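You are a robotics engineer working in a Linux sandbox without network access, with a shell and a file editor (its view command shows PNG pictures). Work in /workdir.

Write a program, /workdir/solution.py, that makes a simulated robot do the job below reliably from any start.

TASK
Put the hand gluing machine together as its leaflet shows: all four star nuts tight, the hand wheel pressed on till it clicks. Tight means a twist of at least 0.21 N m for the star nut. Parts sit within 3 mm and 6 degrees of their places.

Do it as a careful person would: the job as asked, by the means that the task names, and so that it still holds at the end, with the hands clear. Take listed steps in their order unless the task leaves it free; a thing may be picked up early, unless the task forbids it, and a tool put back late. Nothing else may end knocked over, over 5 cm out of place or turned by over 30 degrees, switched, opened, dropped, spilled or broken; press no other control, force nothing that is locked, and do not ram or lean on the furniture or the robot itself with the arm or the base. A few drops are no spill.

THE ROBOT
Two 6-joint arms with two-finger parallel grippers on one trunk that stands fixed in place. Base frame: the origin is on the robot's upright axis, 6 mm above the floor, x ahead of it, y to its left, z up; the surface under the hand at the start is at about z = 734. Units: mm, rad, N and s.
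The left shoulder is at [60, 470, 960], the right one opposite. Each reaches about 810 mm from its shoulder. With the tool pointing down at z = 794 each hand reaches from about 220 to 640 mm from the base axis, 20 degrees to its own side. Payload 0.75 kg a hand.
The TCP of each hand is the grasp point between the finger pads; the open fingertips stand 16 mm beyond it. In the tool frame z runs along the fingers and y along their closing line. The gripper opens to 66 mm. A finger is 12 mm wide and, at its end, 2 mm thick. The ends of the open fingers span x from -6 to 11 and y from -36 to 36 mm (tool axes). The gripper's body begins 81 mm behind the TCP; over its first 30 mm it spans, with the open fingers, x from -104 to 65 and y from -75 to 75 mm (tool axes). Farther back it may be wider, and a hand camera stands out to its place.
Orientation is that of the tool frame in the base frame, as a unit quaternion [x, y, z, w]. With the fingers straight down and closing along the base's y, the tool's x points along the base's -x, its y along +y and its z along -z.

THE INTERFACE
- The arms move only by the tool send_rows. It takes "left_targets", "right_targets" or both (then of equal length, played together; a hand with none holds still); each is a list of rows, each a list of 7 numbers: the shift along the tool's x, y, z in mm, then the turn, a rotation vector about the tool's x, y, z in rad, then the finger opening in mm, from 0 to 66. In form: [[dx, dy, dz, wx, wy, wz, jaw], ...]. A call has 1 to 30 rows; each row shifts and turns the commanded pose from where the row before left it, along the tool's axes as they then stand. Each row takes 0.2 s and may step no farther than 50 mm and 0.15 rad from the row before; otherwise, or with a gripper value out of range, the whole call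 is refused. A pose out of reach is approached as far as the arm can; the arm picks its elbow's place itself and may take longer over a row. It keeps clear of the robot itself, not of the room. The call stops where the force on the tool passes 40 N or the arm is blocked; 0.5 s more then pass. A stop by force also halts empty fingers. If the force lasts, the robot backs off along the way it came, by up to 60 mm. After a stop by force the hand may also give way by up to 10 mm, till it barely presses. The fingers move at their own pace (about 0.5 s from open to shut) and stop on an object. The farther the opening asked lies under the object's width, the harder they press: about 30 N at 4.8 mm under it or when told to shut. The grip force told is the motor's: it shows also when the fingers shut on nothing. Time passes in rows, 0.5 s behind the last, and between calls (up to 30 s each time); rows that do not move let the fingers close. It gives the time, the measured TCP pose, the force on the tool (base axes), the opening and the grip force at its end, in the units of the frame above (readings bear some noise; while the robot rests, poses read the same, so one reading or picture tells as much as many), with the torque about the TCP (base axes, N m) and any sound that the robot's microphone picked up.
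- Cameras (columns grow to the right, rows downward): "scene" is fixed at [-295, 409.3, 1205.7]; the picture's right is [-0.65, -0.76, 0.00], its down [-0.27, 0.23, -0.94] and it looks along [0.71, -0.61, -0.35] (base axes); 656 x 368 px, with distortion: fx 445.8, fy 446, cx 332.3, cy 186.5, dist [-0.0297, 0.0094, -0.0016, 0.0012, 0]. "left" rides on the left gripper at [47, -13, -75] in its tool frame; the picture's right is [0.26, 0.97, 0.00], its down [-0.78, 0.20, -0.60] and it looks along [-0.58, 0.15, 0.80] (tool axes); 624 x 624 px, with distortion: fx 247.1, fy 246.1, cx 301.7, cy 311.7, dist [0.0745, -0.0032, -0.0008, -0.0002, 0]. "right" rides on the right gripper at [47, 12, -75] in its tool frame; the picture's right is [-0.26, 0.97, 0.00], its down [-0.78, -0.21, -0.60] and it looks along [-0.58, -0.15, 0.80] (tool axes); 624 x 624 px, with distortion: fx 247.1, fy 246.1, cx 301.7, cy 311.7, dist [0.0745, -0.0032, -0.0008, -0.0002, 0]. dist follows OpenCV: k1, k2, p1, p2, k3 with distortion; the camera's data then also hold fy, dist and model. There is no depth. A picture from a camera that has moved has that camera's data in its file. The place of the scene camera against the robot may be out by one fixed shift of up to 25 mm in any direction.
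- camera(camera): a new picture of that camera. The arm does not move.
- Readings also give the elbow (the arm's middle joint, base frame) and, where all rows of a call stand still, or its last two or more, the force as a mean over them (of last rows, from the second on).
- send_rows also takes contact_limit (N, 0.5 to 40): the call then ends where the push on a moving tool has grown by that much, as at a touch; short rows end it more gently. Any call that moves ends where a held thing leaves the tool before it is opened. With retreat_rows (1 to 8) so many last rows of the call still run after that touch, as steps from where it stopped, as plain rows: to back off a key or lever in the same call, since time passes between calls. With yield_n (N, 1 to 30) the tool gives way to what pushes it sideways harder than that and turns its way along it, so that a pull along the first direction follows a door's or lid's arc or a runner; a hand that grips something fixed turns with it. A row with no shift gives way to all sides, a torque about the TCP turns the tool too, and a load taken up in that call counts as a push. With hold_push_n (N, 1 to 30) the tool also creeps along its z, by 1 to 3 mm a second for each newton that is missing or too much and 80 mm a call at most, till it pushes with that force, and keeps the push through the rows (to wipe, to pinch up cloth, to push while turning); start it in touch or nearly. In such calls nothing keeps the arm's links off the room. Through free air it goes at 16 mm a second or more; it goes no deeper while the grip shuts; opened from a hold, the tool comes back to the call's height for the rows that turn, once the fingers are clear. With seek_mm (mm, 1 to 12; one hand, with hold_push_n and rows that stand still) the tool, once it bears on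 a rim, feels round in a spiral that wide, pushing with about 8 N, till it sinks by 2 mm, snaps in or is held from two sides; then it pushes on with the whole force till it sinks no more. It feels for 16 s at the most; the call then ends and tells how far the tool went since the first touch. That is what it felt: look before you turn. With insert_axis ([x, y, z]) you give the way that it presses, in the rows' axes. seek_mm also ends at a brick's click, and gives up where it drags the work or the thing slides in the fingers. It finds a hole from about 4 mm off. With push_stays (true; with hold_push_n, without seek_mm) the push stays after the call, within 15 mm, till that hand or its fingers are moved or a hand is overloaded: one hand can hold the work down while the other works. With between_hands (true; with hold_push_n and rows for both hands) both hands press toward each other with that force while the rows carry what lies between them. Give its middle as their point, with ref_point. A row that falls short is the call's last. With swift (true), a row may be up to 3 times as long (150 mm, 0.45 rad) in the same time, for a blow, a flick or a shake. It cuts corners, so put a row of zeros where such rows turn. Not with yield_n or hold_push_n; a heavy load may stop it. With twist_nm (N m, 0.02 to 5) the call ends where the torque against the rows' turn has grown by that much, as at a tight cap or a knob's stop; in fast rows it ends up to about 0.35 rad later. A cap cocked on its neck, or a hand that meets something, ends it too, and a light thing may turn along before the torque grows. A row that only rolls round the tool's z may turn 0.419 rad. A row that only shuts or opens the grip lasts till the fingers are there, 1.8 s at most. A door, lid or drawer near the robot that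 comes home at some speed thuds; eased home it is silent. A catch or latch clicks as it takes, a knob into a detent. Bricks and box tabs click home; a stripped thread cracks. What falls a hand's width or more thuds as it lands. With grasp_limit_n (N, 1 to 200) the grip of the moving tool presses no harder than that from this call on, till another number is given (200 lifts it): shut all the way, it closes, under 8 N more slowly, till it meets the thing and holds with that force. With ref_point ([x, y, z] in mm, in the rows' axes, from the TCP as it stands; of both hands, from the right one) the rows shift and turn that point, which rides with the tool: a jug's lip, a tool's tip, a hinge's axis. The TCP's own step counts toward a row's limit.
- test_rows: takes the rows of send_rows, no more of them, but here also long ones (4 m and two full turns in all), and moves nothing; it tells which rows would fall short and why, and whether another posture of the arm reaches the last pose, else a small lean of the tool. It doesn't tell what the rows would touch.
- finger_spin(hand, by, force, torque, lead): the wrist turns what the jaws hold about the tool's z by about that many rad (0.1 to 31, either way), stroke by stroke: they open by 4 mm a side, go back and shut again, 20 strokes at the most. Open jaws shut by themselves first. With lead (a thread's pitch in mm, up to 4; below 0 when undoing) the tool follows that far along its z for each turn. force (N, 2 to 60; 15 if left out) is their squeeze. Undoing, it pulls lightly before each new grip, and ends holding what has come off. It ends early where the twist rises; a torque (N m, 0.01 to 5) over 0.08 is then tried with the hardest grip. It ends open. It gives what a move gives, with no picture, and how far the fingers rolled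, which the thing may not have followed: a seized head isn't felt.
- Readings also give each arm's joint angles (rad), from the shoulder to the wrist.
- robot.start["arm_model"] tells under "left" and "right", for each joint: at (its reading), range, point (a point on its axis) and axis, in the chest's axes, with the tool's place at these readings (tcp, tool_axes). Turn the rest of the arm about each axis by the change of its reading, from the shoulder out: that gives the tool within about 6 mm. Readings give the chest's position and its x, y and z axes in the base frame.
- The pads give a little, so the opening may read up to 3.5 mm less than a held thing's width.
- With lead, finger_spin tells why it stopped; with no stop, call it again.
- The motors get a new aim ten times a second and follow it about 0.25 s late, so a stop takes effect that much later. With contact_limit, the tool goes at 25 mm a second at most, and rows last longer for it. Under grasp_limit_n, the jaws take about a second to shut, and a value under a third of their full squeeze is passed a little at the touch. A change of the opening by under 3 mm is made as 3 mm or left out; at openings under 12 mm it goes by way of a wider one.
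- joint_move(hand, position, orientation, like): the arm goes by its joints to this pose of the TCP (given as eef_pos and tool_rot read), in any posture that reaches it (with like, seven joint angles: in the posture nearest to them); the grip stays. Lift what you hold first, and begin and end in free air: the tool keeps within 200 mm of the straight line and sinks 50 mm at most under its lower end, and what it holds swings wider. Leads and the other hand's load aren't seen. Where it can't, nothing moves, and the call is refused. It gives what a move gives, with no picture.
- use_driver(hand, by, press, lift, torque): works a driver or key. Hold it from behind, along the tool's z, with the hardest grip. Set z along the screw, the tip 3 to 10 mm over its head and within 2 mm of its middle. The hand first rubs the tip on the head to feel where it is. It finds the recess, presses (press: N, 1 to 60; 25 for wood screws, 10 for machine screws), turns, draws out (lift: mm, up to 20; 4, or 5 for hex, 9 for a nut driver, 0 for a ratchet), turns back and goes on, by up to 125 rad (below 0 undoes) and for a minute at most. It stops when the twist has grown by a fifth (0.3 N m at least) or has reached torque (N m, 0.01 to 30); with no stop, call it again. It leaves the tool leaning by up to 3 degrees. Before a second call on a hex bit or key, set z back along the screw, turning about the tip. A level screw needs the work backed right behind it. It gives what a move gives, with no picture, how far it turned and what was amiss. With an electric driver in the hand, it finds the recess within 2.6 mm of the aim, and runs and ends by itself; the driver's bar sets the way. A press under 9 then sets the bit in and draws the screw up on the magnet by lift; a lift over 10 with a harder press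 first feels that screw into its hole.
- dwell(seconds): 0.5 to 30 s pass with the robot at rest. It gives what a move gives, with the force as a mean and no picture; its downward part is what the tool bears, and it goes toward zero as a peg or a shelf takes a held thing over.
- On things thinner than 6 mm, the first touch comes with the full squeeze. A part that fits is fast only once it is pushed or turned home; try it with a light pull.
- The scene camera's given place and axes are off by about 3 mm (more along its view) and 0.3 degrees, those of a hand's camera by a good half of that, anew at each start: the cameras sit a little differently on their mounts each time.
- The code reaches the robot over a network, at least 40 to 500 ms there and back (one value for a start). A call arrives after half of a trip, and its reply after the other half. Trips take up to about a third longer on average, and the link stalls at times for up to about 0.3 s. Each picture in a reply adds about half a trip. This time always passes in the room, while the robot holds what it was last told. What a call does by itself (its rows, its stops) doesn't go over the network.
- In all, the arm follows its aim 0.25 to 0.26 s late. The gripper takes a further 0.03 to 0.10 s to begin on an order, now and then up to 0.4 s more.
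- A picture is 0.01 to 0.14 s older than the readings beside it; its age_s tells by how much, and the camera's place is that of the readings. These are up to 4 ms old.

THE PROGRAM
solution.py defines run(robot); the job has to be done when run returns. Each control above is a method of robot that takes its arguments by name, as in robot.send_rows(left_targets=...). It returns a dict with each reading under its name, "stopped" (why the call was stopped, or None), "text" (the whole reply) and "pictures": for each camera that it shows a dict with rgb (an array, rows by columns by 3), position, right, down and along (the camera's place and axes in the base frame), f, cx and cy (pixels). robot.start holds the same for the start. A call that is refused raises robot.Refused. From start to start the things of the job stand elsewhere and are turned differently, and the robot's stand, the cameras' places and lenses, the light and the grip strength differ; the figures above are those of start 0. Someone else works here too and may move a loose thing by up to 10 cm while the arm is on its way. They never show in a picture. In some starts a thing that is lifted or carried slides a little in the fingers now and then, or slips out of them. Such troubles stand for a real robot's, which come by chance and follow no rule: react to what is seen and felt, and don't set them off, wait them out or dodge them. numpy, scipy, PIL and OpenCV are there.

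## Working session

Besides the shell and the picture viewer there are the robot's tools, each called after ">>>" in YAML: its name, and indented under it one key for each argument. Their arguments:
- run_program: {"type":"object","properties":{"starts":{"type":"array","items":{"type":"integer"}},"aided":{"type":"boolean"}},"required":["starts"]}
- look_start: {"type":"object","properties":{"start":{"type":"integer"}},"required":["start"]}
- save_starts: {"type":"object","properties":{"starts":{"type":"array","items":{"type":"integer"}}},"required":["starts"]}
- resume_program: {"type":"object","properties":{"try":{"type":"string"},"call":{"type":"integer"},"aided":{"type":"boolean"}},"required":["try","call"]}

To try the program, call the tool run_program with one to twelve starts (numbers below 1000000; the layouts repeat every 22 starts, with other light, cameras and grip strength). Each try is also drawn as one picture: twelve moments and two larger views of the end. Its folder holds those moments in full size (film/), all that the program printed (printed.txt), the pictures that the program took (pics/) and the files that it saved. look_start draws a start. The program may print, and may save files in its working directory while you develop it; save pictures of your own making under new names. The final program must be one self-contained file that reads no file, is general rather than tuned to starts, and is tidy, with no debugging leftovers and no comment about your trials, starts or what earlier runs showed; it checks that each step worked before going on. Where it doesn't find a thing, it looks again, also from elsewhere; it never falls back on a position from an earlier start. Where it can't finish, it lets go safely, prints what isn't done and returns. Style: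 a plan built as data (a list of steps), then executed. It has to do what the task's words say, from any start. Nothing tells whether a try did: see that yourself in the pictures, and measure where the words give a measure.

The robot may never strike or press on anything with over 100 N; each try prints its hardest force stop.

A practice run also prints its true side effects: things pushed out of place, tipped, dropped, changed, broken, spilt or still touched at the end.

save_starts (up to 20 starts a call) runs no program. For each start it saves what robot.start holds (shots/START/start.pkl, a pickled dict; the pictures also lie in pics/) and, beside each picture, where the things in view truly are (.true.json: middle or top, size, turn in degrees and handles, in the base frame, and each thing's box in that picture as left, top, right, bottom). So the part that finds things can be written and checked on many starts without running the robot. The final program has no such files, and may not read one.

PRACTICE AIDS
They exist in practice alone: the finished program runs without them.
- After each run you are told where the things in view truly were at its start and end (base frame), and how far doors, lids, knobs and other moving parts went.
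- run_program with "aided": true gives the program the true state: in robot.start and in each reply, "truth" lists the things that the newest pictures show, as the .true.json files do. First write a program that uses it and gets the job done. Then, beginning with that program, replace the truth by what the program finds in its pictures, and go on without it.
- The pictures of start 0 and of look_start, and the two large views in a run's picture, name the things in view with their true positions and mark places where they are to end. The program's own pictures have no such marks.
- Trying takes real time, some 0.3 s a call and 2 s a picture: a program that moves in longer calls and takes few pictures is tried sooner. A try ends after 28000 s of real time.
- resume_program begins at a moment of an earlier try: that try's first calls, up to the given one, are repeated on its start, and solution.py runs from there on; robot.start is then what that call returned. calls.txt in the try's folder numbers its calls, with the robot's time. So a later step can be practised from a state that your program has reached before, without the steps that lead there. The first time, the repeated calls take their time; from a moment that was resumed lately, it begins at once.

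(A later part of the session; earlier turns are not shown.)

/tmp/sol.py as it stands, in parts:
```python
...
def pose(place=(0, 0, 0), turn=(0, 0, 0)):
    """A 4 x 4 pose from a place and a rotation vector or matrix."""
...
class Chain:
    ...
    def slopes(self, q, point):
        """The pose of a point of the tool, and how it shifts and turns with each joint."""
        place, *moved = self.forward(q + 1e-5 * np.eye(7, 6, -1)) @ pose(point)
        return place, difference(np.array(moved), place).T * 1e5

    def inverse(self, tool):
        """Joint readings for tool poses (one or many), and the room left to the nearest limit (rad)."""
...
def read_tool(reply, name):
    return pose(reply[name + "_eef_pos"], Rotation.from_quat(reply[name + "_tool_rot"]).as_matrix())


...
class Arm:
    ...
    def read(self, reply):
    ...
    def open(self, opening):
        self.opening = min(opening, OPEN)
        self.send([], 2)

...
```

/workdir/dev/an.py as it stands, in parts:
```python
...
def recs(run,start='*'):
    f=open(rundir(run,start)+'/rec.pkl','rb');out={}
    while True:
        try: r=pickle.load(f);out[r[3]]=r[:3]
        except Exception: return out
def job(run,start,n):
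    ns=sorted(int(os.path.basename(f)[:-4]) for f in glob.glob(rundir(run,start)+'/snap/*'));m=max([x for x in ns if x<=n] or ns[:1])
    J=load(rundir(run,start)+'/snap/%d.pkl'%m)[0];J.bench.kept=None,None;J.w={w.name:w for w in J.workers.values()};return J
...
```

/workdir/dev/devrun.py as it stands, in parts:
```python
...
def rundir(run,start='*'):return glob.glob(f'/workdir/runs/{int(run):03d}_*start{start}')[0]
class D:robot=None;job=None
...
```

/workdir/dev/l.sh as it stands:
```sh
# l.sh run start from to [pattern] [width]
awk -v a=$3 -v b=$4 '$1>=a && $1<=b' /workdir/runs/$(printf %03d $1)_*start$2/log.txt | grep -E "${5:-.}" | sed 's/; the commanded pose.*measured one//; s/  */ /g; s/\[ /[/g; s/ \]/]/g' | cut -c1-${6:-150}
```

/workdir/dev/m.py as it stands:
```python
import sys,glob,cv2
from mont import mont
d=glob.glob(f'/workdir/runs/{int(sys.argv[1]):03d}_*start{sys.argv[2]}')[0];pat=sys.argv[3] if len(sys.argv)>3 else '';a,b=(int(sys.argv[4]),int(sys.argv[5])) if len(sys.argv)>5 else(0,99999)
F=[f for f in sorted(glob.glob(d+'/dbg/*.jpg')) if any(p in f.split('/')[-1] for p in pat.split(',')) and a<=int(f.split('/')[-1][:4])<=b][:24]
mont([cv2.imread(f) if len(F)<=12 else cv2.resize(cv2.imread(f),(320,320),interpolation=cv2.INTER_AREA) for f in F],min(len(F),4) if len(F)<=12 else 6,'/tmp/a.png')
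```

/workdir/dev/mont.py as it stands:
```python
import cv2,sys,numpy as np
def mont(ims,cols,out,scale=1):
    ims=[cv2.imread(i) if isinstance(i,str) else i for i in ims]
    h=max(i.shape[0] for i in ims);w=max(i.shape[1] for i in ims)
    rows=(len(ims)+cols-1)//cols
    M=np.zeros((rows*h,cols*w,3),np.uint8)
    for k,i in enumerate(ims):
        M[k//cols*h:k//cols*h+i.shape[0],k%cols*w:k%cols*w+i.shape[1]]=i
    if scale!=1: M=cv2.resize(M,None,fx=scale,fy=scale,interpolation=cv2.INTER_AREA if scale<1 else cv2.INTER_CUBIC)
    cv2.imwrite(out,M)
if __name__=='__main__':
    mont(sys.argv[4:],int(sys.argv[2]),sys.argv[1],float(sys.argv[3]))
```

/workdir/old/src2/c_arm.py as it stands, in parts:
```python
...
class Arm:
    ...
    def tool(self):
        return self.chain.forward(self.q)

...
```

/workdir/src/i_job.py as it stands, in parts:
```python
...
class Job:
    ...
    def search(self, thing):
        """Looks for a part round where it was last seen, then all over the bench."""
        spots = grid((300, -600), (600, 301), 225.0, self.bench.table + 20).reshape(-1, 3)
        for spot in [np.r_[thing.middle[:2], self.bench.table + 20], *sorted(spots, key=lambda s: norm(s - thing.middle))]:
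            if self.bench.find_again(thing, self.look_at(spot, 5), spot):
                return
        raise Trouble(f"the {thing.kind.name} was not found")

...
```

View /tmp/a.png

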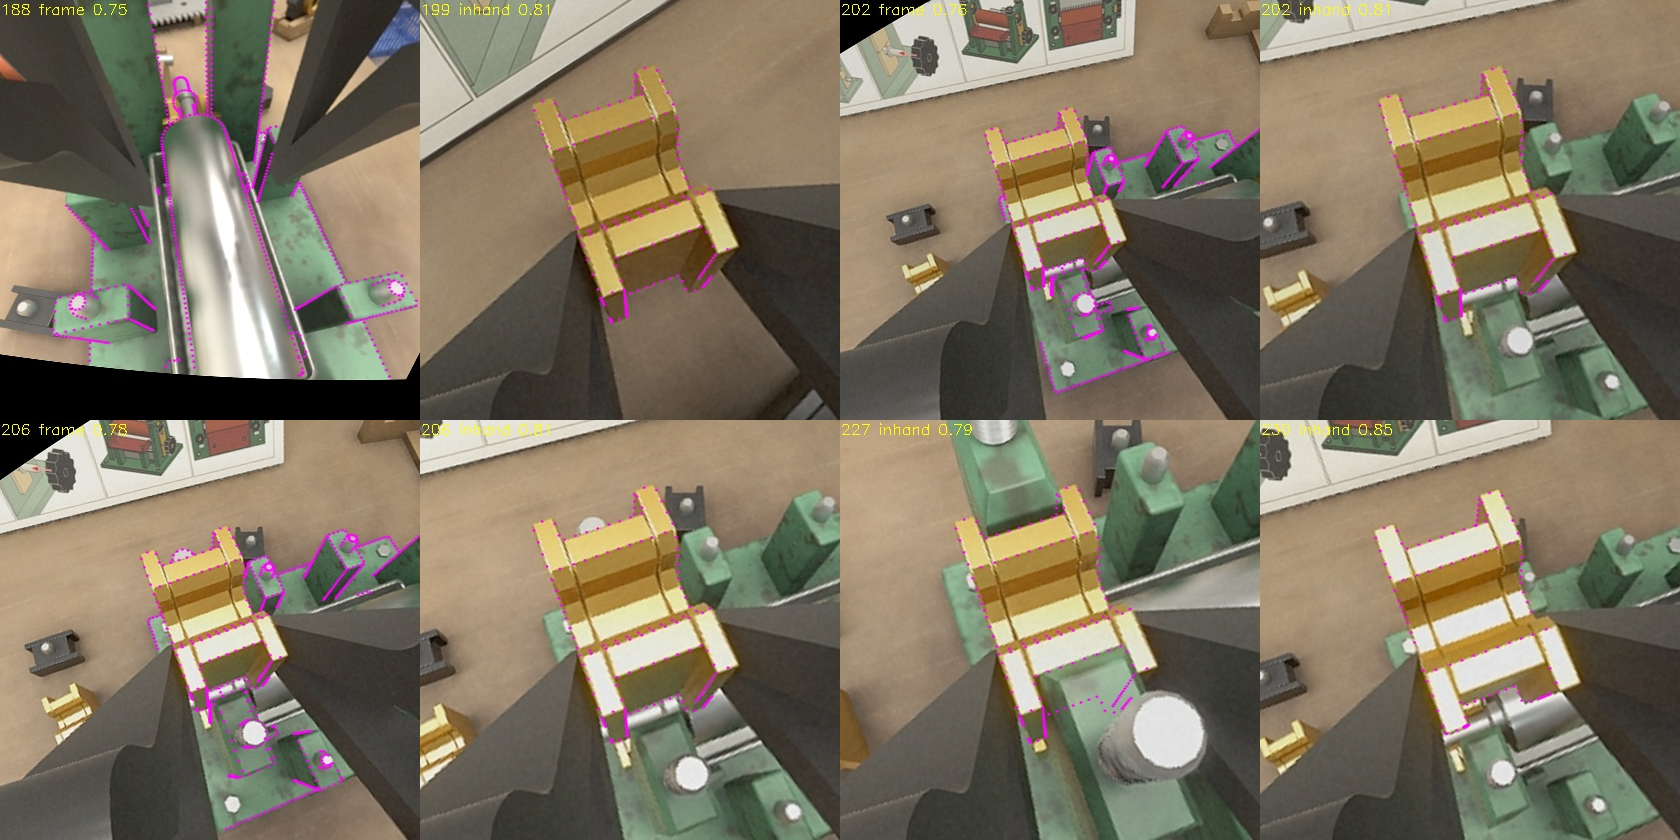

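```bash
cd /workdir/dev && ./l.sh 22 6 400 1030 "MOVE|gripped|TROUBLE|measure|STOP" 140; ./l.sh 22 6 0 545 "guess pressure" 100 | head -30;  rm -f /tmp/a.png; python m.py 22 6 measure 430 1030
```

```text
 407 MOVE pressure pad None right cost 12.8 drop 0 rough [-0. -1. 37.6 -10.9 -11. -89.3] t 618.9
 410 measure pressure pad [-0.1 -0.1 0.5 0.1 -0. 0.] 0.81
 412 measure pressure pad [0. 0. -0.7 0. -0. -0.] 0.78
 420 gripped 6.4 9.0 [-1.1 0.2 -1.2 0.1 0. -0.1]
 436 measure pressure pad [-0. 1.4 -0.4 -0. -0.1 -1.2] 0.25
 436 TROUBLE the pressure pad is not where it was
 544 TROUBLE there is no free way for the arm
 574 MOVE pressure pad None right cost 7.7 drop 0 [8.1 0. 4.7 169.1 0. 61.6] t 1044.9
 578 measure pressure pad [-0.7 4.3 -0.5 0. -0. 0.3] 0.24
 578 TROUBLE the pressure pad is not where it was
 618 MOVE pressure pad None left cost 67.7 drop 0 [0. -15.7 -0. 97.5 97.5 -45.5] t 979.0
 621 measure pressure pad [2.2 1.3 -0.2 -0. -0. -0.6] 0.10
 621 TROUBLE the pressure pad is not where it was
 758 TROUBLE the pressure pad was not found
 810 MOVE pressure pad None left cost 62.1 drop 0 [0. -14.8 4.8 83.7 83.7 -58.6] t 1635.0
 814 measure pressure pad [0.4 0.1 0.9 -0. 0. -1.3] 0.09
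 814 TROUBLE the pressure pad is not where it was
 922 MOVE pressure pad None right cost 67.5 drop 0 rough [9.7 9.1 5.6 -77. 84. 67.4] t 1891.3
 925 measure pressure pad [2.2 -3.4 0.2 0. 0. -1.] 0.11
 925 TROUBLE the pressure pad is not where it was
1020 MOVE pressure pad None right cost 8.5 drop 0 [8.1 0. 4.7 169.1 0. 61.6] t 2129.2
1023 measure pressure pad [-1.4 0.4 0.6 -0. -0. -5.5] 0.21
1023 TROUBLE the pressure pad is not where it was
 51 guess pressure pad [394.9 56.3 756.4] [-0. -0. 1.] 0.31
 51 guess pressure pad [542.8 61.5 754.6] [-0. -0. 1.] 0.76
 51 guess pressure pad [329.2 -11. 755.] [0. -0. 1.] 0.29
 51 guess pressure pad [415.8 -391.5 756.] [-0. -0. 1.] 0.26
 51 guess pressure pad [399.7 -282.3 756.1] [-0. -0. 1.] 0.26
 51 guess pressure pad [579.2 -111.7 755.1] [-0. -0. 1.] 0.71
 448 guess pressure pad [567.9 -335.8 757.] [-0. -0. 1.] 0.34
 448 guess pressure pad [463.5 -509.7 755.] [0. 0. 1.] 0.00
 448 guess pressure pad [499.6 -502.5 754.9] [0. 0. 1.] 0.14
 448 guess pressure pad [697.3 -499.2 755.2] [-0. -0. 1.] 0.05
 448 guess pressure pad [565.2 -334.4 759.1] [1. -0. 0.] 0.25
 448 guess pressure pad [414.1 -309.5 759.6] [1. -0. -0.] 0.24
 448 guess pressure pad [473.5 -507.2 759.2] [1. 0. 0.] 0.00
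 448 guess pressure pad [719.5 -208.4 759.7] [1. -0. -0.] 0.19
 448 guess pressure pad [569.5 -334.3 750.9] [0. 1. 0.] 0.28
 448 guess pressure pad [468.5 -514.7 752.9] [0. 1. -0.] 0.00
 448 guess pressure pad [704.4 -509.7 753.3] [-0. 1. 0.] 0.12
 448 guess pressure pad [507.9 -500.4 752.7] [0. 1. -0.] 0.18
 448 guess pressure pad [566.4 -337.5 752.5] [-0. -0.7 -0.7] 0.33
 448 guess pressure pad [416.8 -311.6 753.] [0. -0.7 -0.7] 0.15
 448 guess pressure pad [739.8 -206.5 754.] [0. -0.7 -0.7] 0.24
 448 guess pressure pad [476. -509.7 752.6] [0. -0.7 -0.7] 0.00
 448 guess pressure pad [569.1 -336.7 755.4] [0.5 -0. -0.8] 0.26
 448 guess pressure pad [414.9 -310.9 753.1] [0.5 -0. -0.8] 0.32
 448 guess pressure pad [476. -517.2 754.3] [0.5 0. -0.8] 0.00
 448 guess pressure pad [760.9 -222.5 753.7] [0.5 -0. -0.8] 0.17
 448 guess pressure pad [567.9 -335.3 751.4] [0. -0. -1.] 0.35
 448 guess pressure pad [419.6 -321.7 754.9] [-0. -0. -1.] 0.22
 448 guess pressure pad [476. -507.2 755.] [-0. -0. -1.] 0.00
 448 guess pressure pad [758.4 -213.9 754.] [0. -0. -1.] 0.21
```

View /tmp/a.png

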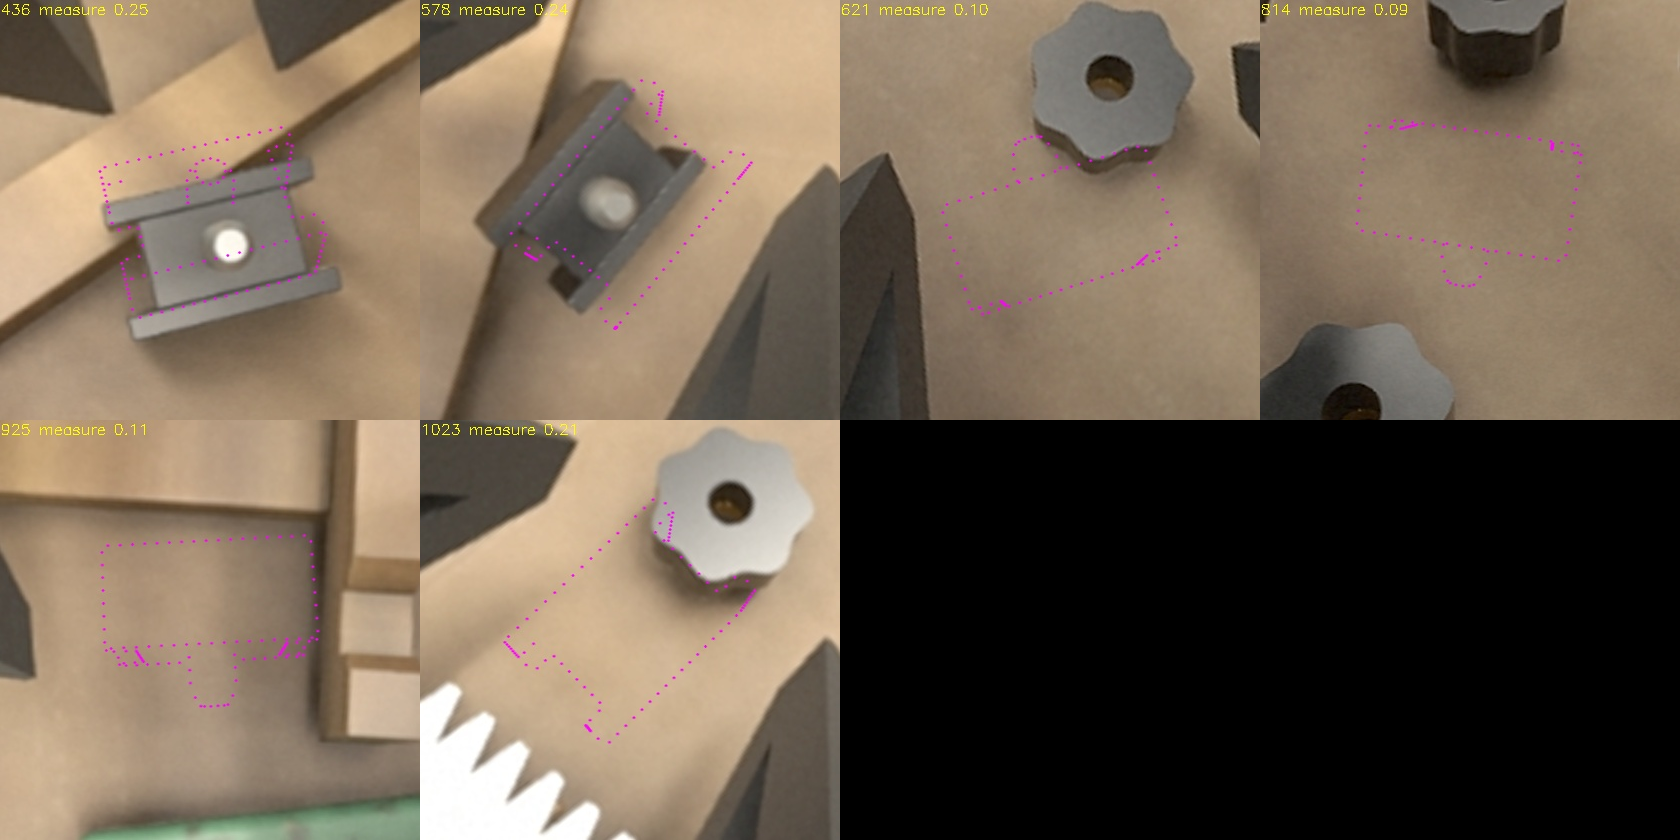

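```bash
cd /workdir/dev && ./l.sh 22 5 490 580 "MOVE|gripped|TROUBLE|measure|STOP|guess" 120 | head -24; ./l.sh 22 10 590 700 "MOVE|TROUBLE" 120; ./l.sh 22 9 1035 1192 "MOVE|gripped|TROUBLE|measure|STOP|insert|hand|press" 100;  rm -f /tmp/a.png; python m.py 22 9 measure,inhand,frame 1040 1192
```

```text
 492 measure bridge bar [0.1 0.1 -0.1 0. -0.1 0.] 0.82
 494 measure bridge bar [0.1 -0. -0.2 -0. -0.3 -0.] 0.81
 502 gripped 21.3 22 [-0.4 -0.7 -0.1 -0.1 -0. 0.1]
 505 STOP stopped in row 6 (right hand): the held thing left the tool [-3.9, -5.6, -0.8] 0.0 [398.3 -16.7 888.2]
 505 TROUBLE the right arm was stopped: stopped in row 6 (right hand): the held thing left the tool
 525 guess bridge bar [405.6 -1.7 742.6] [0. -0. 1.] 0.87
 525 guess bridge bar [416.2 -34.4 742.6] [0. -0. 1.] 0.36
 525 guess bridge bar [394.6 31.9 742.7] [0. -0. 1.] 0.40
 525 guess bridge bar [196.4 -227.4 741.8] [0. -0. 1.] 0.33
 525 guess bridge bar [405.1 -1.9 742.6] [0. -1. -0.] 0.34
 525 guess bridge bar [396.1 -89.6 744.] [0. -1. 0.] 0.31
 525 guess bridge bar [453.1 -89.4 744.] [-0. -1. -0.] 0.36
 525 guess bridge bar [391.9 38.9 742.7] [-0. -1. 0.] 0.20
 525 guess bridge bar [405.6 -1.8 742.7] [-0. 0. -1.] 0.90
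 525 guess bridge bar [416.3 -34.6 742.6] [-0. 0. -1.] 0.45
 525 guess bridge bar [393.4 35.7 742.7] [0. 0. -1.] 0.44
 525 guess bridge bar [192.4 -219.8 742.8] [-0. -0. -1.] 0.20
 526 MOVE bridge bar on the left studs right cost 5.8 drop 0.0 [-27.7 0. 19. 0. -50. 0.] t 838.0
 529 measure bridge bar [-0.2 -0. 0.2 -0. -0.1 -0.1] 0.78
 531 measure bridge bar [-0.5 -0.3 0.5 -0.1 0.1 -0.1] 0.77
 538 gripped 21.3 22 [0.8 0. 0.6 0. -0.3 0.1]
 553 MOVE bridge bar None right cost 86.6 drop 0 rough [1. 0. -10.6 -178.6 -0.1 21.9] t 914.8
 556 measure bridge bar [-0.1 -0. 0.6 -0. 0. -0.1] 0.88
 558 measure bridge bar [-0.1 -0.1 0. 0. 0.1 0.] 0.86
 595 MOVE rubber spring on the right pad right cost 1.9 drop 0.0 [0. -5.4 22.2 7.9 7.9 -89.8] t 1027.0
 626 MOVE bridge bar on the left studs right cost 2.0 drop 0.0 [-17.7 0. 19. 31.3 -0. -177.3] t 1082.8
 653 TROUBLE no way was found to move the part
 655 MOVE bridge bar None left cost 3.7 drop 0 [3.5 0. 21. 46.6 0. 173.9] t 46.8
 673 MOVE bridge bar on the right studs right cost 1.8 drop 0.0 [1.5 0. 19.4 0. -10. 0.] t 1134.2
1035 in hand [0.2 -0.1 -0.3 0. 0.2 0.1] 0.90
1040 insert aim 6.8 at 7.6 [0.6 -0.8 7.6 0. -0.2 -0.2]
1041 insert aim -2.5 at 0.2 [1.1 0.2 0.2 0. -0.4 -0.2]
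1044 MOVE hand wheel clicked onto the shaft right cost 2.0 drop 0.0 [0. -1.2 13.4 15.7 -15.7 89.] t 
1047 measure hand wheel [0.2 0.3 -1. 0. -1. 1.8] 0.64
1049 measure hand wheel [0.1 -0.1 0.4 -0.1 -1.7 -0.8] 0.75
1051 gripped 55.0 55.4 [0.8 -0.4 0.7 -0.3 0.1 -0.3]
1053 in hand [-0.3 -0.4 -0.4 1.4 0. 0.2] 0.83
1056 in hand [0.3 0.1 -0.5 0.5 -0. 0.2] 0.76
1060 in hand [0. 0. -0.1 0.2 0.7 -0.] 0.69
1067 insert aim 17.7 at 23.4 [-0.8 -23.4 -0.5 -0.2 0.4 -0.2]
1068 insert aim 16.4 at 23.6 [-2.1 -23.6 -0.2 -0.5 0.2 -0.1]
1069 insert aim 16.6 at 23.5 [-2.1 -23.5 -0.4 -0.5 0.4 -0.2]
1070 insert aim 16.5 at 23.4 [-1.9 -23.4 -0.6 -0.5 0.4 -0.4]
1071 insert aim 16.4 at 23.6 [-5.1 -23.6 -0.2 -0.5 0.3 -0.3]
1072 insert aim 16.6 at 22.2 [-4.1 -22.2 -1.1 -0.5 0.9 -0.]
1073 insert aim 15.2 at 21.9 [-4.5 -21.9 -0.9 -0.7 0.1 0.]
1074 insert aim 14.9 at 22.4 [-6.3 -22.3 -0.1 -0.8 0.7 0.5]
1075 insert aim 15.4 at 21.7 [-5.6 -21.7 -1.8 -0.6 1.1 -0.4]
1076 insert aim 14.7 at 21.9 [-7.7 -21.9 -1.5 -0.7 0.7 -0.3]
1076 TROUBLE the hand wheel stuck on its way in
1078 in hand [-0.6 -0.1 -1.2 -22.8 11.3 12.3] 0.72
1082 in hand [-0.2 -0. 0.3 -0. 0. -0.2] 0.80
1088 measure hand wheel [-0.8 0.8 1. -1.2 -0.8 -0.3] 0.85
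1088 MOVE hand wheel clicked onto the shaft right cost 1.7 drop 0.0 [0. -7.3 5.6 23.5 23.5 -87.8] t 
1091 measure hand wheel [0. 0.1 -0.1 -0.1 -0. 0.8] 0.74
1093 measure hand wheel [0.1 -0. -0.1 -0.2 -0.1 0.] 0.75
1097 gripped 55.0 55.4 [-0.6 0.1 -0.7 -0.4 0.5 0.2]
1099 in hand [-0.4 -0.4 0.3 0.4 -0. -0.1] 0.84
1102 in hand [0.2 -0.1 -0.5 -0.3 0.1 -0.1] 0.76
1106 in hand [0.1 0.1 -0.2 -0.1 -0.5 -0.1] 0.77
1111 insert aim 19.0 at 21.4 [-1.6 -21.4 -0.3 0.2 0.6 0.1]
1112 insert aim 14.4 at 17.7 [-2.7 -17.7 -0.6 0.2 0.6 0.2]
1113 insert aim 10.7 at 16.4 [-1.5 -16.4 -0.8 0. 0.6 -0.6]
1114 insert aim 9.4 at 16.4 [-2. -16.4 -0.3 -0.2 0.3 -1.]
1115 insert aim 9.4 at 13.6 [-1.8 -13.6 -0.1 -0. 0.3 -0.4]
1116 insert aim 6.6 at 11.4 [-1.4 -11.4 -0.3 -0. 0.3 -1.]
1117 insert aim 4.4 at 10.5 [-2.2 -10.5 0.6 -0.2 0.6 -1.1]
1118 insert aim 3.5 at 9.7 [-0.8 -9.7 -0.1 -0.4 0.4 -0.3]
1119 insert aim 2.7 at 9.5 [-1.2 -9.5 0.2 -0.1 -0.2 -0.6]
1120 insert aim 2.5 at 9.5 [-2. -9.5 0.6 -0.5 0.5 -0.7]
1121 insert aim 2.5 at 8.6 [-1. -8.6 0.1 -0.1 0.1 -0.4]
1122 insert aim 1.6 at 8.7 [-2.4 -8.7 0.9 -0.2 0.1 -0.9]
1122 TROUBLE the hand wheel stuck on its way in
1124 in hand [7.5 -0.9 -1.7 -12.2 -0. -6.2] 0.31
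1127 in hand [0. -0. -0.4 0.1 0.3 0.1] 0.22
1133 measure hand wheel [-2.3 2.6 1.9 0.1 -0.1 1.7] 0.15
1133 TROUBLE the hand wheel is not where it was
1146 guess hand wheel [227.8 -346.6 764.] [-0.7 0. 0.7] 0.15
1146 guess hand wheel [191.2 -512.3 768.] [-0.7 -0. 0.7] 0.13
1146 guess hand wheel [182.8 -555.6 767.4] [-0.7 -0. 0.7] 0.17
1146 guess hand wheel [377.8 -330.2 761.4] [-0.7 -0. 0.7] 0.17
1146 guess hand wheel [235.3 -347.5 750.7] [0. -1. -0.] 0.79
1146 guess hand wheel [185.3 -555.9 752.1] [0. -1. -0.] 0.18
1146 guess hand wheel [390.3 -327. 752.1] [-0. -1. 0.] 0.19
1146 guess hand wheel [235.4 -347.5 758.7] [0. 1. 0.] 0.58
1146 guess hand wheel [401.9 -312.8 750.8] [0. 1. 0.] 0.22
1146 guess hand wheel [239.4 -351.1 775.5] [0. -0. 1.] 0.14
1146 guess hand wheel [181.6 -470.1 771.6] [-0. -0. 1.] 0.15
1146 guess hand wheel [270.1 -550.6 772.9] [0. 0. 1.] 0.11
1146 guess hand wheel [183.2 -507. 772.4] [0. 0. 1.] 0.15
1146 MOVE hand wheel clicked onto the shaft right cost 3.1 drop 0.0 [0. -5.6 -7.3 90.7 90.7 -52.4] t
1149 measure hand wheel [-0.1 0.2 0.7 0. -0. 0.] 0.85
1151 measure hand wheel [0.1 0.1 -0.1 0.1 -0.1 0.] 0.85
1153 gripped 55.0 55.4 [-0.3 -0.5 -0. 0.1 -0.3 0.3]
1155 in hand [0. -0.3 -0.1 -0.1 0.1 -0.3] 0.89
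1158 in hand [-0.1 -0. 0.3 -0.1 0.3 -0.] 0.88
1162 in hand [-0. -0. -0. 0.1 0.4 -0.] 0.87
1165 insert aim 18.1 at 18.2 [-0.2 -18.2 -0.7 0.2 -0.6 -0.1]
1166 insert aim 2.2 at 7.2 [-0.8 -7.2 -0.1 0. 0.1 0.3]
1167 insert aim 0.2 at 6.1 [-0.7 -6.1 -0.5 -0.2 0.2 0.5]
1168 insert aim -0.9 at 5.4 [-0.8 -5.4 -0.8 0.2 0.4 0.4]
1169 insert aim -1.5 at 5.2 [-1.1 -5.2 -0.5 0.1 0.3 0.4]
1170 insert aim -1.5 at 5.2 [-0.4 -5.2 -0.7 -0. 0. 0.5]
1171 insert aim -1.5 at 5.1 [-1.2 -5.1 -0.6 0. 0.6 0.3]
1172 insert aim -1.5 at 5.0 [-0.8 -5. -0.7 0. -0.2 0.6]
1173 insert aim -1.5 at 5.0 [-0.7 -5. -0.8 0.5 -0. 0.2]
1174 insert aim -1.5 at 4.5 [-1.6 -4.5 -0.3 0.1 0. 0.1]
1175 insert aim -1.5 at 4.3 [-0.4 -4.3 -0.1 -0.3 -0.5 0.9]
1176 press 8 h 2.5 [-14.2, -20.2, 17.8] 
1177 press 11 h 1.7 [-13.0, -21.4, 16.8] 
1178 press 14 h 1.0 [-13.5, -24.1, 17.7] 
1179 press 17 h -0.1 [-13.1, -26.6, 18.4] 
1180 press 20 h -9.7 [-7.9, -12.1, 7.5] 
1181 press 23 h -11.4 [-10.3, -16.6, 10.0] 
1182 press 26 h -11.7 [-12.3, -22.1, 12.5] 
1183 press 29 h -16.2 [-11.7, -18.2, 10.8] 
1184 press 32 h -16.5 [-16.2, -24.2, 13.4] 
1185 press 35 h -16.7 [-18.1, -29.1, 15.6] 
1186 STOP stopped in row 1 (right hand): the force on the tool passed its limit at 40 N (the reading
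1186 press 38 h -15.7 [-4.7, -0.6, 2.6] 
1187 STOP stopped in row 4 (right hand): the force on the tool passed its limit at 44 N (the reading
1187 press 41 h -16.3 [-3.7, -1.4, 3.2] 
1188 STOP stopped in row 4 (right hand): the force on the tool passed its limit at 44 N (the reading
1188 press 44 h -16.3 [-4.5, -0.9, 2.3] 
1189 STOP stopped in row 4 (right hand): the force on the tool passed its limit at 46 N (the reading
1189 press 47 h -16.3 [-4.2, -0.1, 3.2] 
1190 TROUBLE the hand wheel did not click
1192 in hand [-3.7 -0.4 -6.5 -14.5 17.9 11.2] 0.27
1192 TROUBLE there is no place to set the hand wheel down
```

View /tmp/a.png

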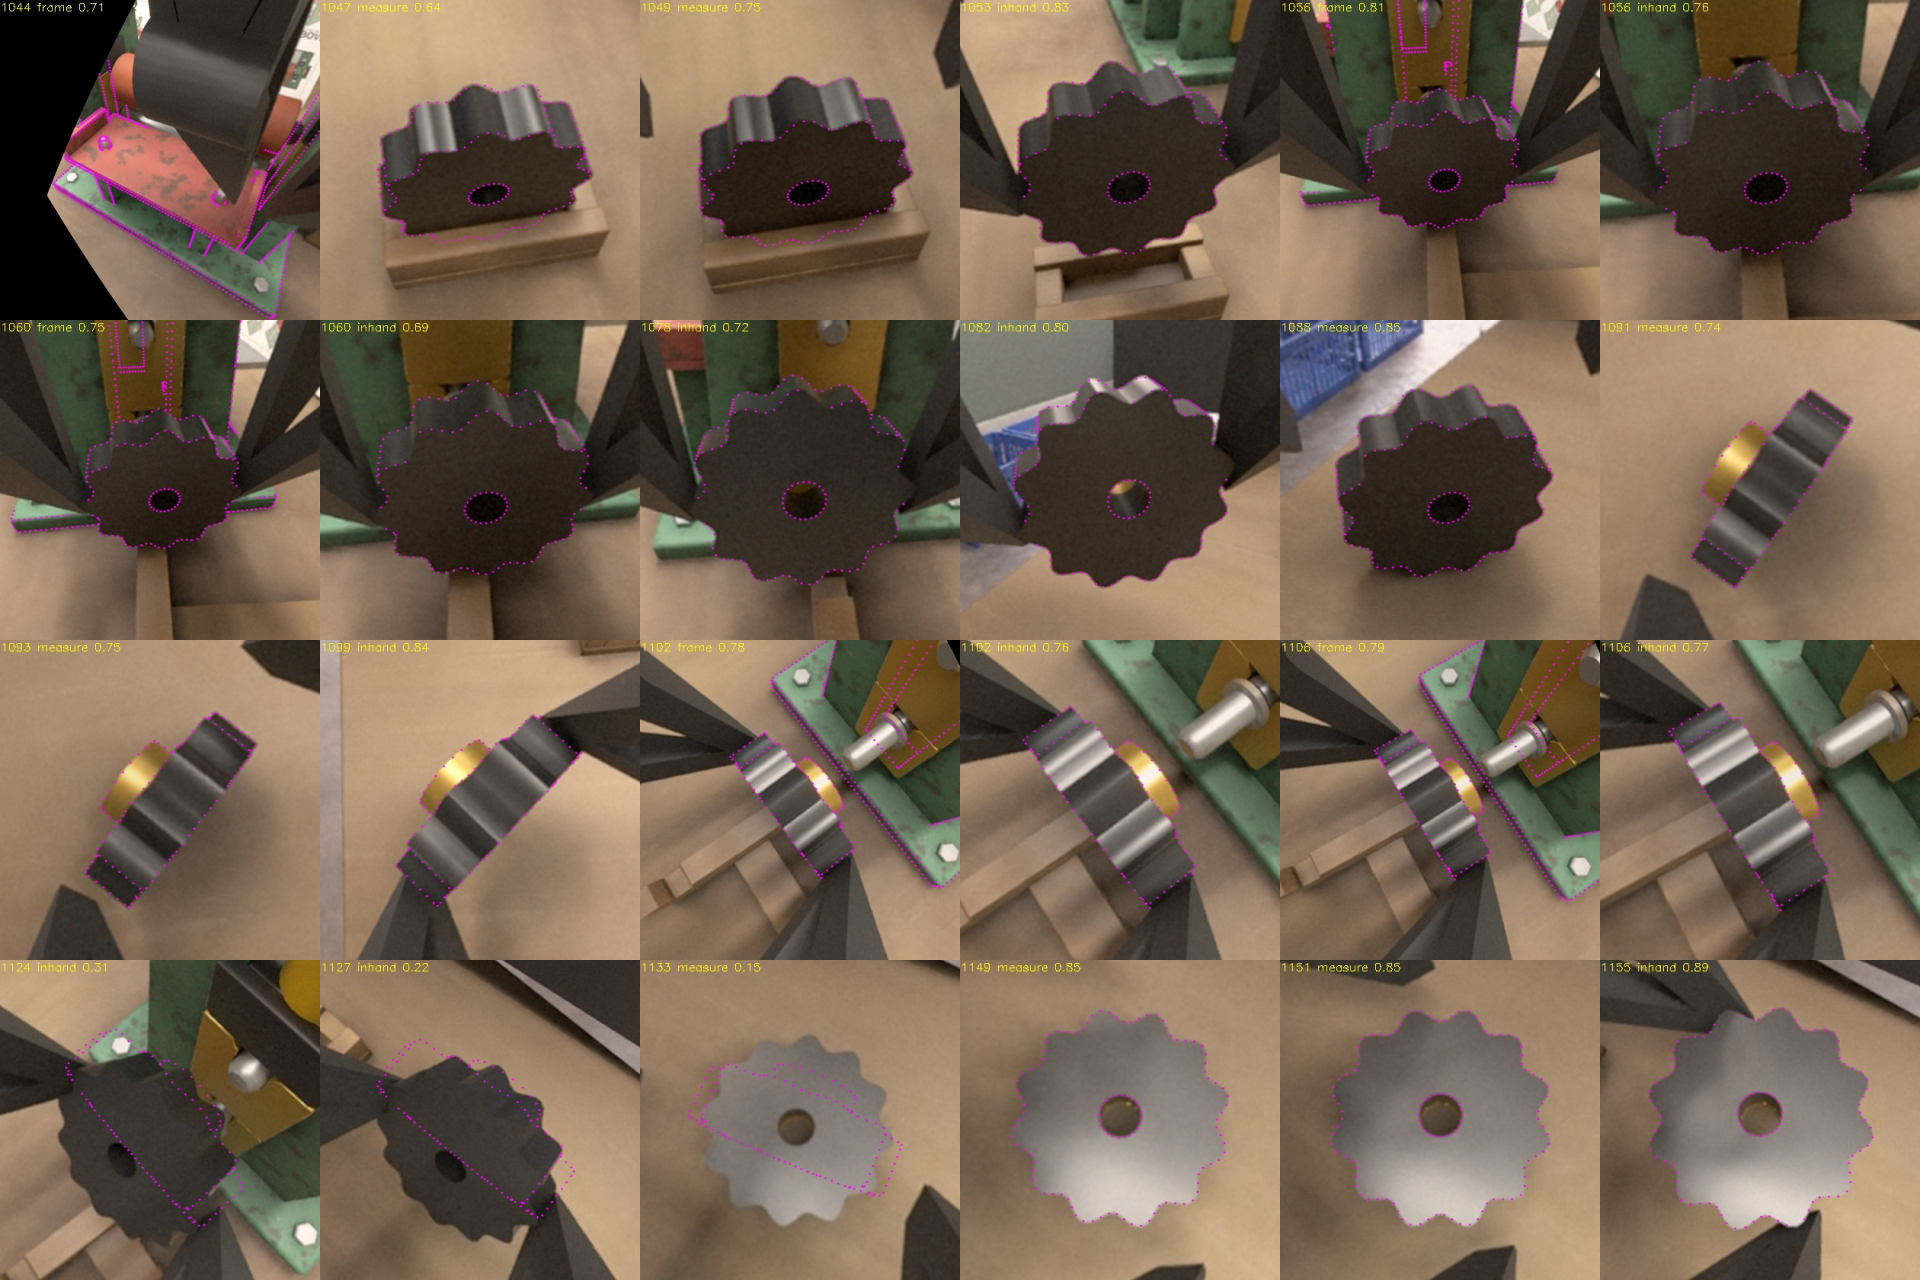

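```bash
cd /workdir/dev && cat > t20.py <<'E'
from an import *
for run,st in((22,9),(22,7),(21,2),(22,6)):
  R=recs(run,st);J=job(run,st,100)
  for h in('right','left'):
    w=J.w[h];ch=w.nominal;aim=None;D=[]
    for n in sorted(R):
        name,kw,r=R[n]
        if name=='joint_move' and kw['hand']==h:aim=pose(kw['position'],Rotation.from_quat(kw['orientation']).as_matrix())
        if name!='send_rows' or h+'_targets' not in kw:continue
        if aim is None or r['stopped']:aim=read_tool(r,h);D.append(None);continue
        for row in kw[h+'_targets']:aim=aim@pose(row[:3],row[3:6])
        w.read(r);_,S=ch.slopes(w.angles,np.zeros(3));tau=S.T@np.r_[np.array(r[h+'_force'])/1000,r[h+'_wrist_torque']]
        D.append(np.r_[ch.inverse(aim)[0]-w.angles,tau,w.angles])
    d=np.array([b-a for a,b in zip(D,D[1:]) if a is not None and b is not None and abs(b-a)[12:].max()<.05])
    if len(d)<30:continue
    print(run,st,h,len(d),' '.join('%.1f/%.1f'%(-(d[:,j]@d[:,6+j])/(d[:,j]@d[:,j]),-(d[:,6+j]@d[:,6+j])/(d[:,j]@d[:,6+j])) for j in range(6)),np.percentile(abs(d[:,6:12]),90,axis=0)*10/2)
E
OMP_NUM_THREADS=1 python t20.py; for s in 5 10; do ./l.sh 22 $s 0 9999 "gripped|in hand" 120 | awk '/gripped/{k=0;next} {k++; s=$0; gsub(/[\[\]]/," "); if (sqrt($4^2+$6^2)>2.5 || $8^2>16) print k, s}'; done
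```

```text
22 9 right 513 98.2/352.8 49.7/333.3 184.3/326.9 20.6/195.0 25.9/1624.5 6.4/15.3 [ 4.4 14.3 18.   1.9  9.6  0.4]
22 9 left 43 -7.8/-29720.2 184.8/1446.4 117.1/614.0 11.7/214.2 58.1/382.4 0.7/138.7 [ 5.3 13.1 14.9  1.8  8.7  0.3]
22 7 right 431 95.9/315.6 26.9/560.7 187.6/346.3 22.3/108.8 -13.5/-2822.7 7.1/14.6 [ 4.1 11.3 16.4  1.7  9.1  0.4]
22 7 left 57 52.3/1428.2 137.2/1152.1 203.4/324.8 11.6/204.0 9.2/1622.7 2.1/38.4 [ 3.  12.5 15.3  1.3  6.8  0.3]
21 2 right 476 74.2/392.9 21.9/542.1 183.3/319.1 17.3/173.6 -15.6/-2639.9 8.1/14.0 [ 3.9 11.  18.1  1.6  9.7  0.4]
22 6 right 125 69.9/1272.5 24.1/906.6 97.3/412.1 9.6/237.4 -6.4/-4414.4 0.9/90.9 [ 4.2 11.4 16.1  1.5  9.6  0.3]
22 6 left 69 102.7/2571.4 14.7/243.8 145.6/311.6 1.8/1786.5 42.7/2825.2 -0.5/-145.5 [12.1 10.6 18.   2.1 18.5  0.4]
2  103 in hand [1.3 -0.1 4.4 -0.2 0.3 -0.2] 0.72
2  130 in hand [-1.1 0.3 3.2 -0.9 -3.6 0.1] 0.86
1  332 in hand [1.4 0.2 -3.2 -0.6 0.8 0.8] 0.80
1  358 in hand [-0.4 0.2 9.2 0. -19.4 1.7] 0.80
1  448 in hand [-0.9 -0.1 0.9 -0.1 6.8 0.] 0.65
2  101 in hand [-0.6 0.1 3.2 0.2 -0.3 0.] 0.74
2  148 in hand [-0.7 0.3 3.4 0. -3. 0.2] 0.81
1  335 in hand [-0.9 0.2 9.7 0. 10.6 0.2] 0.76
2  504 in hand [0.7 0.2 10.2 -0. -0.2 0.5] 0.82
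```

```bash
cd /workdir/dev && cat > t20.py <<'E'
from an import *
import re
A=[]
for run,st in((22,9),(22,7),(21,2),(22,8),(22,10)):
    R=recs(run,st);J=job(run,st,100);h='right'
    ns=[int(l.split()[0]) for l in open(rundir(run,st)+'/log.txt') if re.search(r' press \d',l)][:9]
    w=J.w[h];ch=w.nominal;aim=None;D=[]
    for n in sorted(R):
        name,kw,r=R[n]
        if name=='joint_move' and kw['hand']==h:aim=pose(kw['position'],Rotation.from_quat(kw['orientation']).as_matrix())
        if name!='send_rows' or h+'_targets' not in kw:continue
        if aim is None or r['stopped']:aim=read_tool(r,h);continue
        for row in kw[h+'_targets']:aim=aim@pose(row[:3],row[3:6])
        if ns[0]-2<=n<=ns[-1]:
            w.read(r);_,S=ch.slopes(w.angles,np.zeros(3));tau=-S.T@np.r_[np.array(r[h+'_force'])/1000,r[h+'_wrist_torque']]
            D.append(np.r_[(ch.inverse(aim)[0]-w.angles)*1e3,tau,r[h+'_force']])
    D=np.array(D);print(st,'tool z',w.tool[:3,2]);print((D-D[0])[1:]);A.append(D-D.mean(0))
A=np.vstack(A);print([round(1e3*(A[:,j]@A[:,6+j])/(A[:,j]@A[:,j])) for j in range(6)])
E
OMP_NUM_THREADS=1 python t20.py; for s in 7 8 10; do ./l.sh 22 $s 0 9999 " press [0-9]|SEAT hand"; done
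```

```text
9 tool z [-0.1  0.9 -0.4]
[[  2.1 -41.2  18.7 -15.2  12.7  11.4   1.4  -3.9   4.2  -1.5   4.6   0.2  17.    3.2 -20.7]
 [ 12.9  -8.4  -0.5   3.1   4.8   9.5   1.7  -2.1  -1.1   1.    1.2   0.   -2.   -5.6  -5.9]
 [ 18.8  -8.5  -0.5   9.7   1.4   8.6   2.1  -2.3  -0.8   1.    1.4   0.1  -0.8  -6.8  -6.9]
 [ 24.7  -8.5  -1.4  15.5  -0.5   8.9   2.9  -2.1  -0.9   1.3   1.3   0.1  -1.3  -9.5  -6. ]
 [ 29.3  -8.   -2.2  21.4  -1.   10.9   3.7  -1.8  -0.6   1.4   1.4   0.1  -0.9 -12.   -5.3]
 [  9.4 -16.    2.1  12.9   5.    7.5  -0.5  -4.7  -0.2   0.5   2.7   0.1   4.3   2.5 -16.2]
 [ 12.4 -16.    0.9  16.8   5.1   6.1   0.7  -4.2  -0.8   0.9   2.4   0.1   1.9  -2.  -13.7]
 [ 19.5 -15.3  -0.2  23.1   2.6  10.7   2.   -3.8  -1.3   1.6   2.    0.2  -0.1  -7.5 -11.2]
 [ 14.2 -16.1  -2.   20.5   8.5   8.9   1.3  -4.1  -1.1   0.9   2.6   0.    0.5  -3.6 -12.9]
 [ 21.5 -15.8  -3.4  26.5   5.6  11.1   2.6  -3.8  -2.4   1.8   2.3   0.1  -4.   -9.6 -10.3]]
7 tool z [-0.1  0.4 -0.9]
[[  3.4   0.9  20.7  -7.5  -3.4   0.7   1.3   3.4   5.2  -0.9   1.8  -0.   11.1   2.2   4.6]
 [ 11.4  37.6  -4.4  -2.7   3.7   0.3   2.2   3.2  -0.1   0.3  -1.   -0.   -3.6  -8.   10.2]
 [ 15.3  37.5  -3.5   7.1  -1.4  -1.1   2.5   3.9  -0.9   0.6  -1.6   0.   -6.6 -10.5  13.2]
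 [ 19.6  36.8  -3.6  13.1  -3.9   0.7   3.8   3.3  -1.8   1.2  -1.7  -0.   -7.3 -14.6  12.7]
 [ 25.3  37.7  -4.6  18.7  -6.3   0.5   4.8   4.5  -1.4   1.4  -1.7   0.   -7.1 -17.2  15.7]
 [ 31.2  39.2  -6.8  21.7  -8.    3.5   5.2   4.1  -2.1   1.7  -2.    0.   -8.2 -19.   15.6]
 [ 32.6  34.7  -4.1  27.   -9.9  -1.6   5.1   3.5  -3.7   2.   -2.5  -0.  -11.6 -20.6  15.4]
 [ 36.6  35.5  -5.1  29.6 -11.9   0.2   4.9   3.9  -2.8   1.8  -2.3  -0.   -9.9 -19.2  15.9]
 [ 38.   34.5  -6.8  27.7 -13.8   9.1   4.8   3.3  -3.    2.   -2.3   0.1  -8.9 -19.1  14.3]]
2 tool z [-0.   0.3 -0.9]
[[  3.    2.6  -0.1   3.    3.   -3.1   0.6  -0.3   0.2   0.2   0.2   0.    1.4  -1.4  -1. ]
 [ 22.    6.1  -2.9   8.8   3.3   8.6   2.7   0.2  -0.3   1.    0.2   0.   -0.5  -7.7   1. ]
 [ 27.9   6.7  -4.   13.1   4.1   9.2   4.    0.2  -0.6   1.5   0.2   0.   -1.5 -11.5   1.8]
 [ 34.2   7.2  -5.1  16.8   3.8   7.4   5.6   0.8  -0.8   2.    0.1  -0.   -2.6 -15.8   4.1]
 [ 38.8   7.7  -5.7  20.6   0.4  15.9   6.2   3.   -1.    2.3  -0.6   0.1  -6.8 -18.9  11.1]]
8 tool z [ 0.   0.3 -0.9]
[[  1.5   0.6  -0.9  -1.2  -0.9   6.2   0.2  -0.2  -0.3   0.2  -0.    0.   -0.5  -0.9  -0.3]
 [  9.4 -32.8  -4.    9.7   5.5   4.1   1.5  -3.   -1.2   0.8   0.8   0.1   1.6  -3.4  -8.6]
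 [ 14.7  -1.2  -3.5  12.8   0.5   5.8   2.3  -0.6  -2.    1.1  -0.5   0.   -4.7  -7.3   0.2]
 [ 21.3  -0.1  -5.2  15.6  -1.3   8.8   3.5  -0.8  -2.3   1.5  -0.5   0.1  -4.8 -10.5   0.1]
 [ 26.9   1.1  -6.9  21.1  -2.7   8.2   4.1  -0.2  -2.5   1.7  -0.7   0.1  -6.  -12.6   2.2]
 [ 32.3   2.6  -8.7  26.2  -4.    7.8   4.6  -0.1  -2.8   1.9  -0.9   0.   -6.6 -14.1   3.1]
 [ 35.4   4.4 -10.4  30.4  -5.6   8.7   5.4   1.   -3.4   2.3  -1.4   0.  -10.2 -17.    7.3]]
10 tool z [ 0.   0.3 -1. ]
[[  7.1  -0.9   1.8   1.8  -0.9   5.1   0.7   0.5   0.3   0.2   0.1  -0.   -0.1  -1.6   1.3]
 [ 18.6   0.3   2.3   7.1   2.   10.8   2.1   0.7   0.7   0.6   0.4   0.    0.1  -5.4   1.4]
 [ 23.4   2.2   1.3  13.4   3.3   9.7   3.3   0.7   0.9   1.1   0.7   0.1  -0.1  -8.6   1.2]
 [ 28.8   3.7  -0.   17.6   7.   10.4   4.1   0.5   0.3   1.5   0.4   0.   -2.2 -10.6   1.6]
 [ 34.4   4.3   0.3  21.9   7.   10.5   5.2   0.7   0.8   1.8   0.9  -0.   -1.5 -13.6   1.5]
 [ 39.    4.2   2.2  28.5   5.8   4.2   5.7   0.6   1.    2.    1.1  -0.   -0.9 -14.8   0.9]
 [ 44.4   5.1   2.6  32.8   7.5   3.7   6.8   0.9   0.6   2.5   0.9   0.   -3.  -17.8   2.3]
 [ 50.4   5.3   3.5  36.6   7.4   6.2   8.    1.8   0.8   2.9   0.9   0.   -4.6 -20.9   5. ]
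 [ 54.3   6.1   3.2  41.6   8.2  14.7   7.9   1.5   0.7   3.    0.8   0.1  -4.4 -21.    4.4]]
[146, 76, 276, 73, 163, 8]
1050 press 8 h 1.4 [-7.9, -12.9, 5.7] 
1051 press 11 h 0.9 [-10.9, -15.4, 8.7] 
1052 press 14 h 0.2 [-11.6, -19.5, 8.2] 
1053 press 17 h 0.1 [-11.4, -22.1, 11.2] 
1054 press 20 h -0.0 [-12.5, -23.9, 11.1] 
1055 press 23 h -1.9 [-15.9, -25.5, 10.9] 
1056 press 26 h -2.9 [-14.2, -24.1, 11.4] 
1057 press 29 h -5.5 [-13.2, -24.0, 9.8] snap
1061 SEAT hand wheel [1.2 0.7 0.4 -0.1 -0. 1.3] 0.66
1056 press 8 h 0.7 [-4.0, -5.6, -3.0] 
1057 press 11 h -0.0 [-10.3, -9.5, 5.8] 
1058 press 14 h -0.1 [-10.4, -12.7, 5.7] 
1059 press 17 h -0.2 [-11.6, -14.8, 7.8] 
1060 press 20 h -0.4 [-12.2, -16.3, 8.7] 
1061 press 23 h -1.6 [-15.8, -19.2, 12.9] snap
1065 SEAT hand wheel [1.1 1. 0.3 -0. 0. -0.1] 0.63
1154 press 8 h 0.5 [5.6, -7.7, -1.7] 
1155 press 11 h 0.2 [5.4, -10.9, -1.9] 
1156 press 14 h 0.1 [3.3, -12.9, -1.5] 
1157 press 17 h -0.1 [4.0, -15.9, -1.6] 
1158 press 20 h -0.5 [4.6, -17.1, -2.2] 
1159 press 23 h -0.7 [2.5, -20.1, -0.8] 
1160 press 26 h -0.8 [0.9, -23.2, 1.9] 
1161 press 29 h -1.6 [1.1, -23.3, 1.3] snap
1165 SEAT hand wheel [0.7 1. 0.2 0.1 -0. 0.6] 0.68
```

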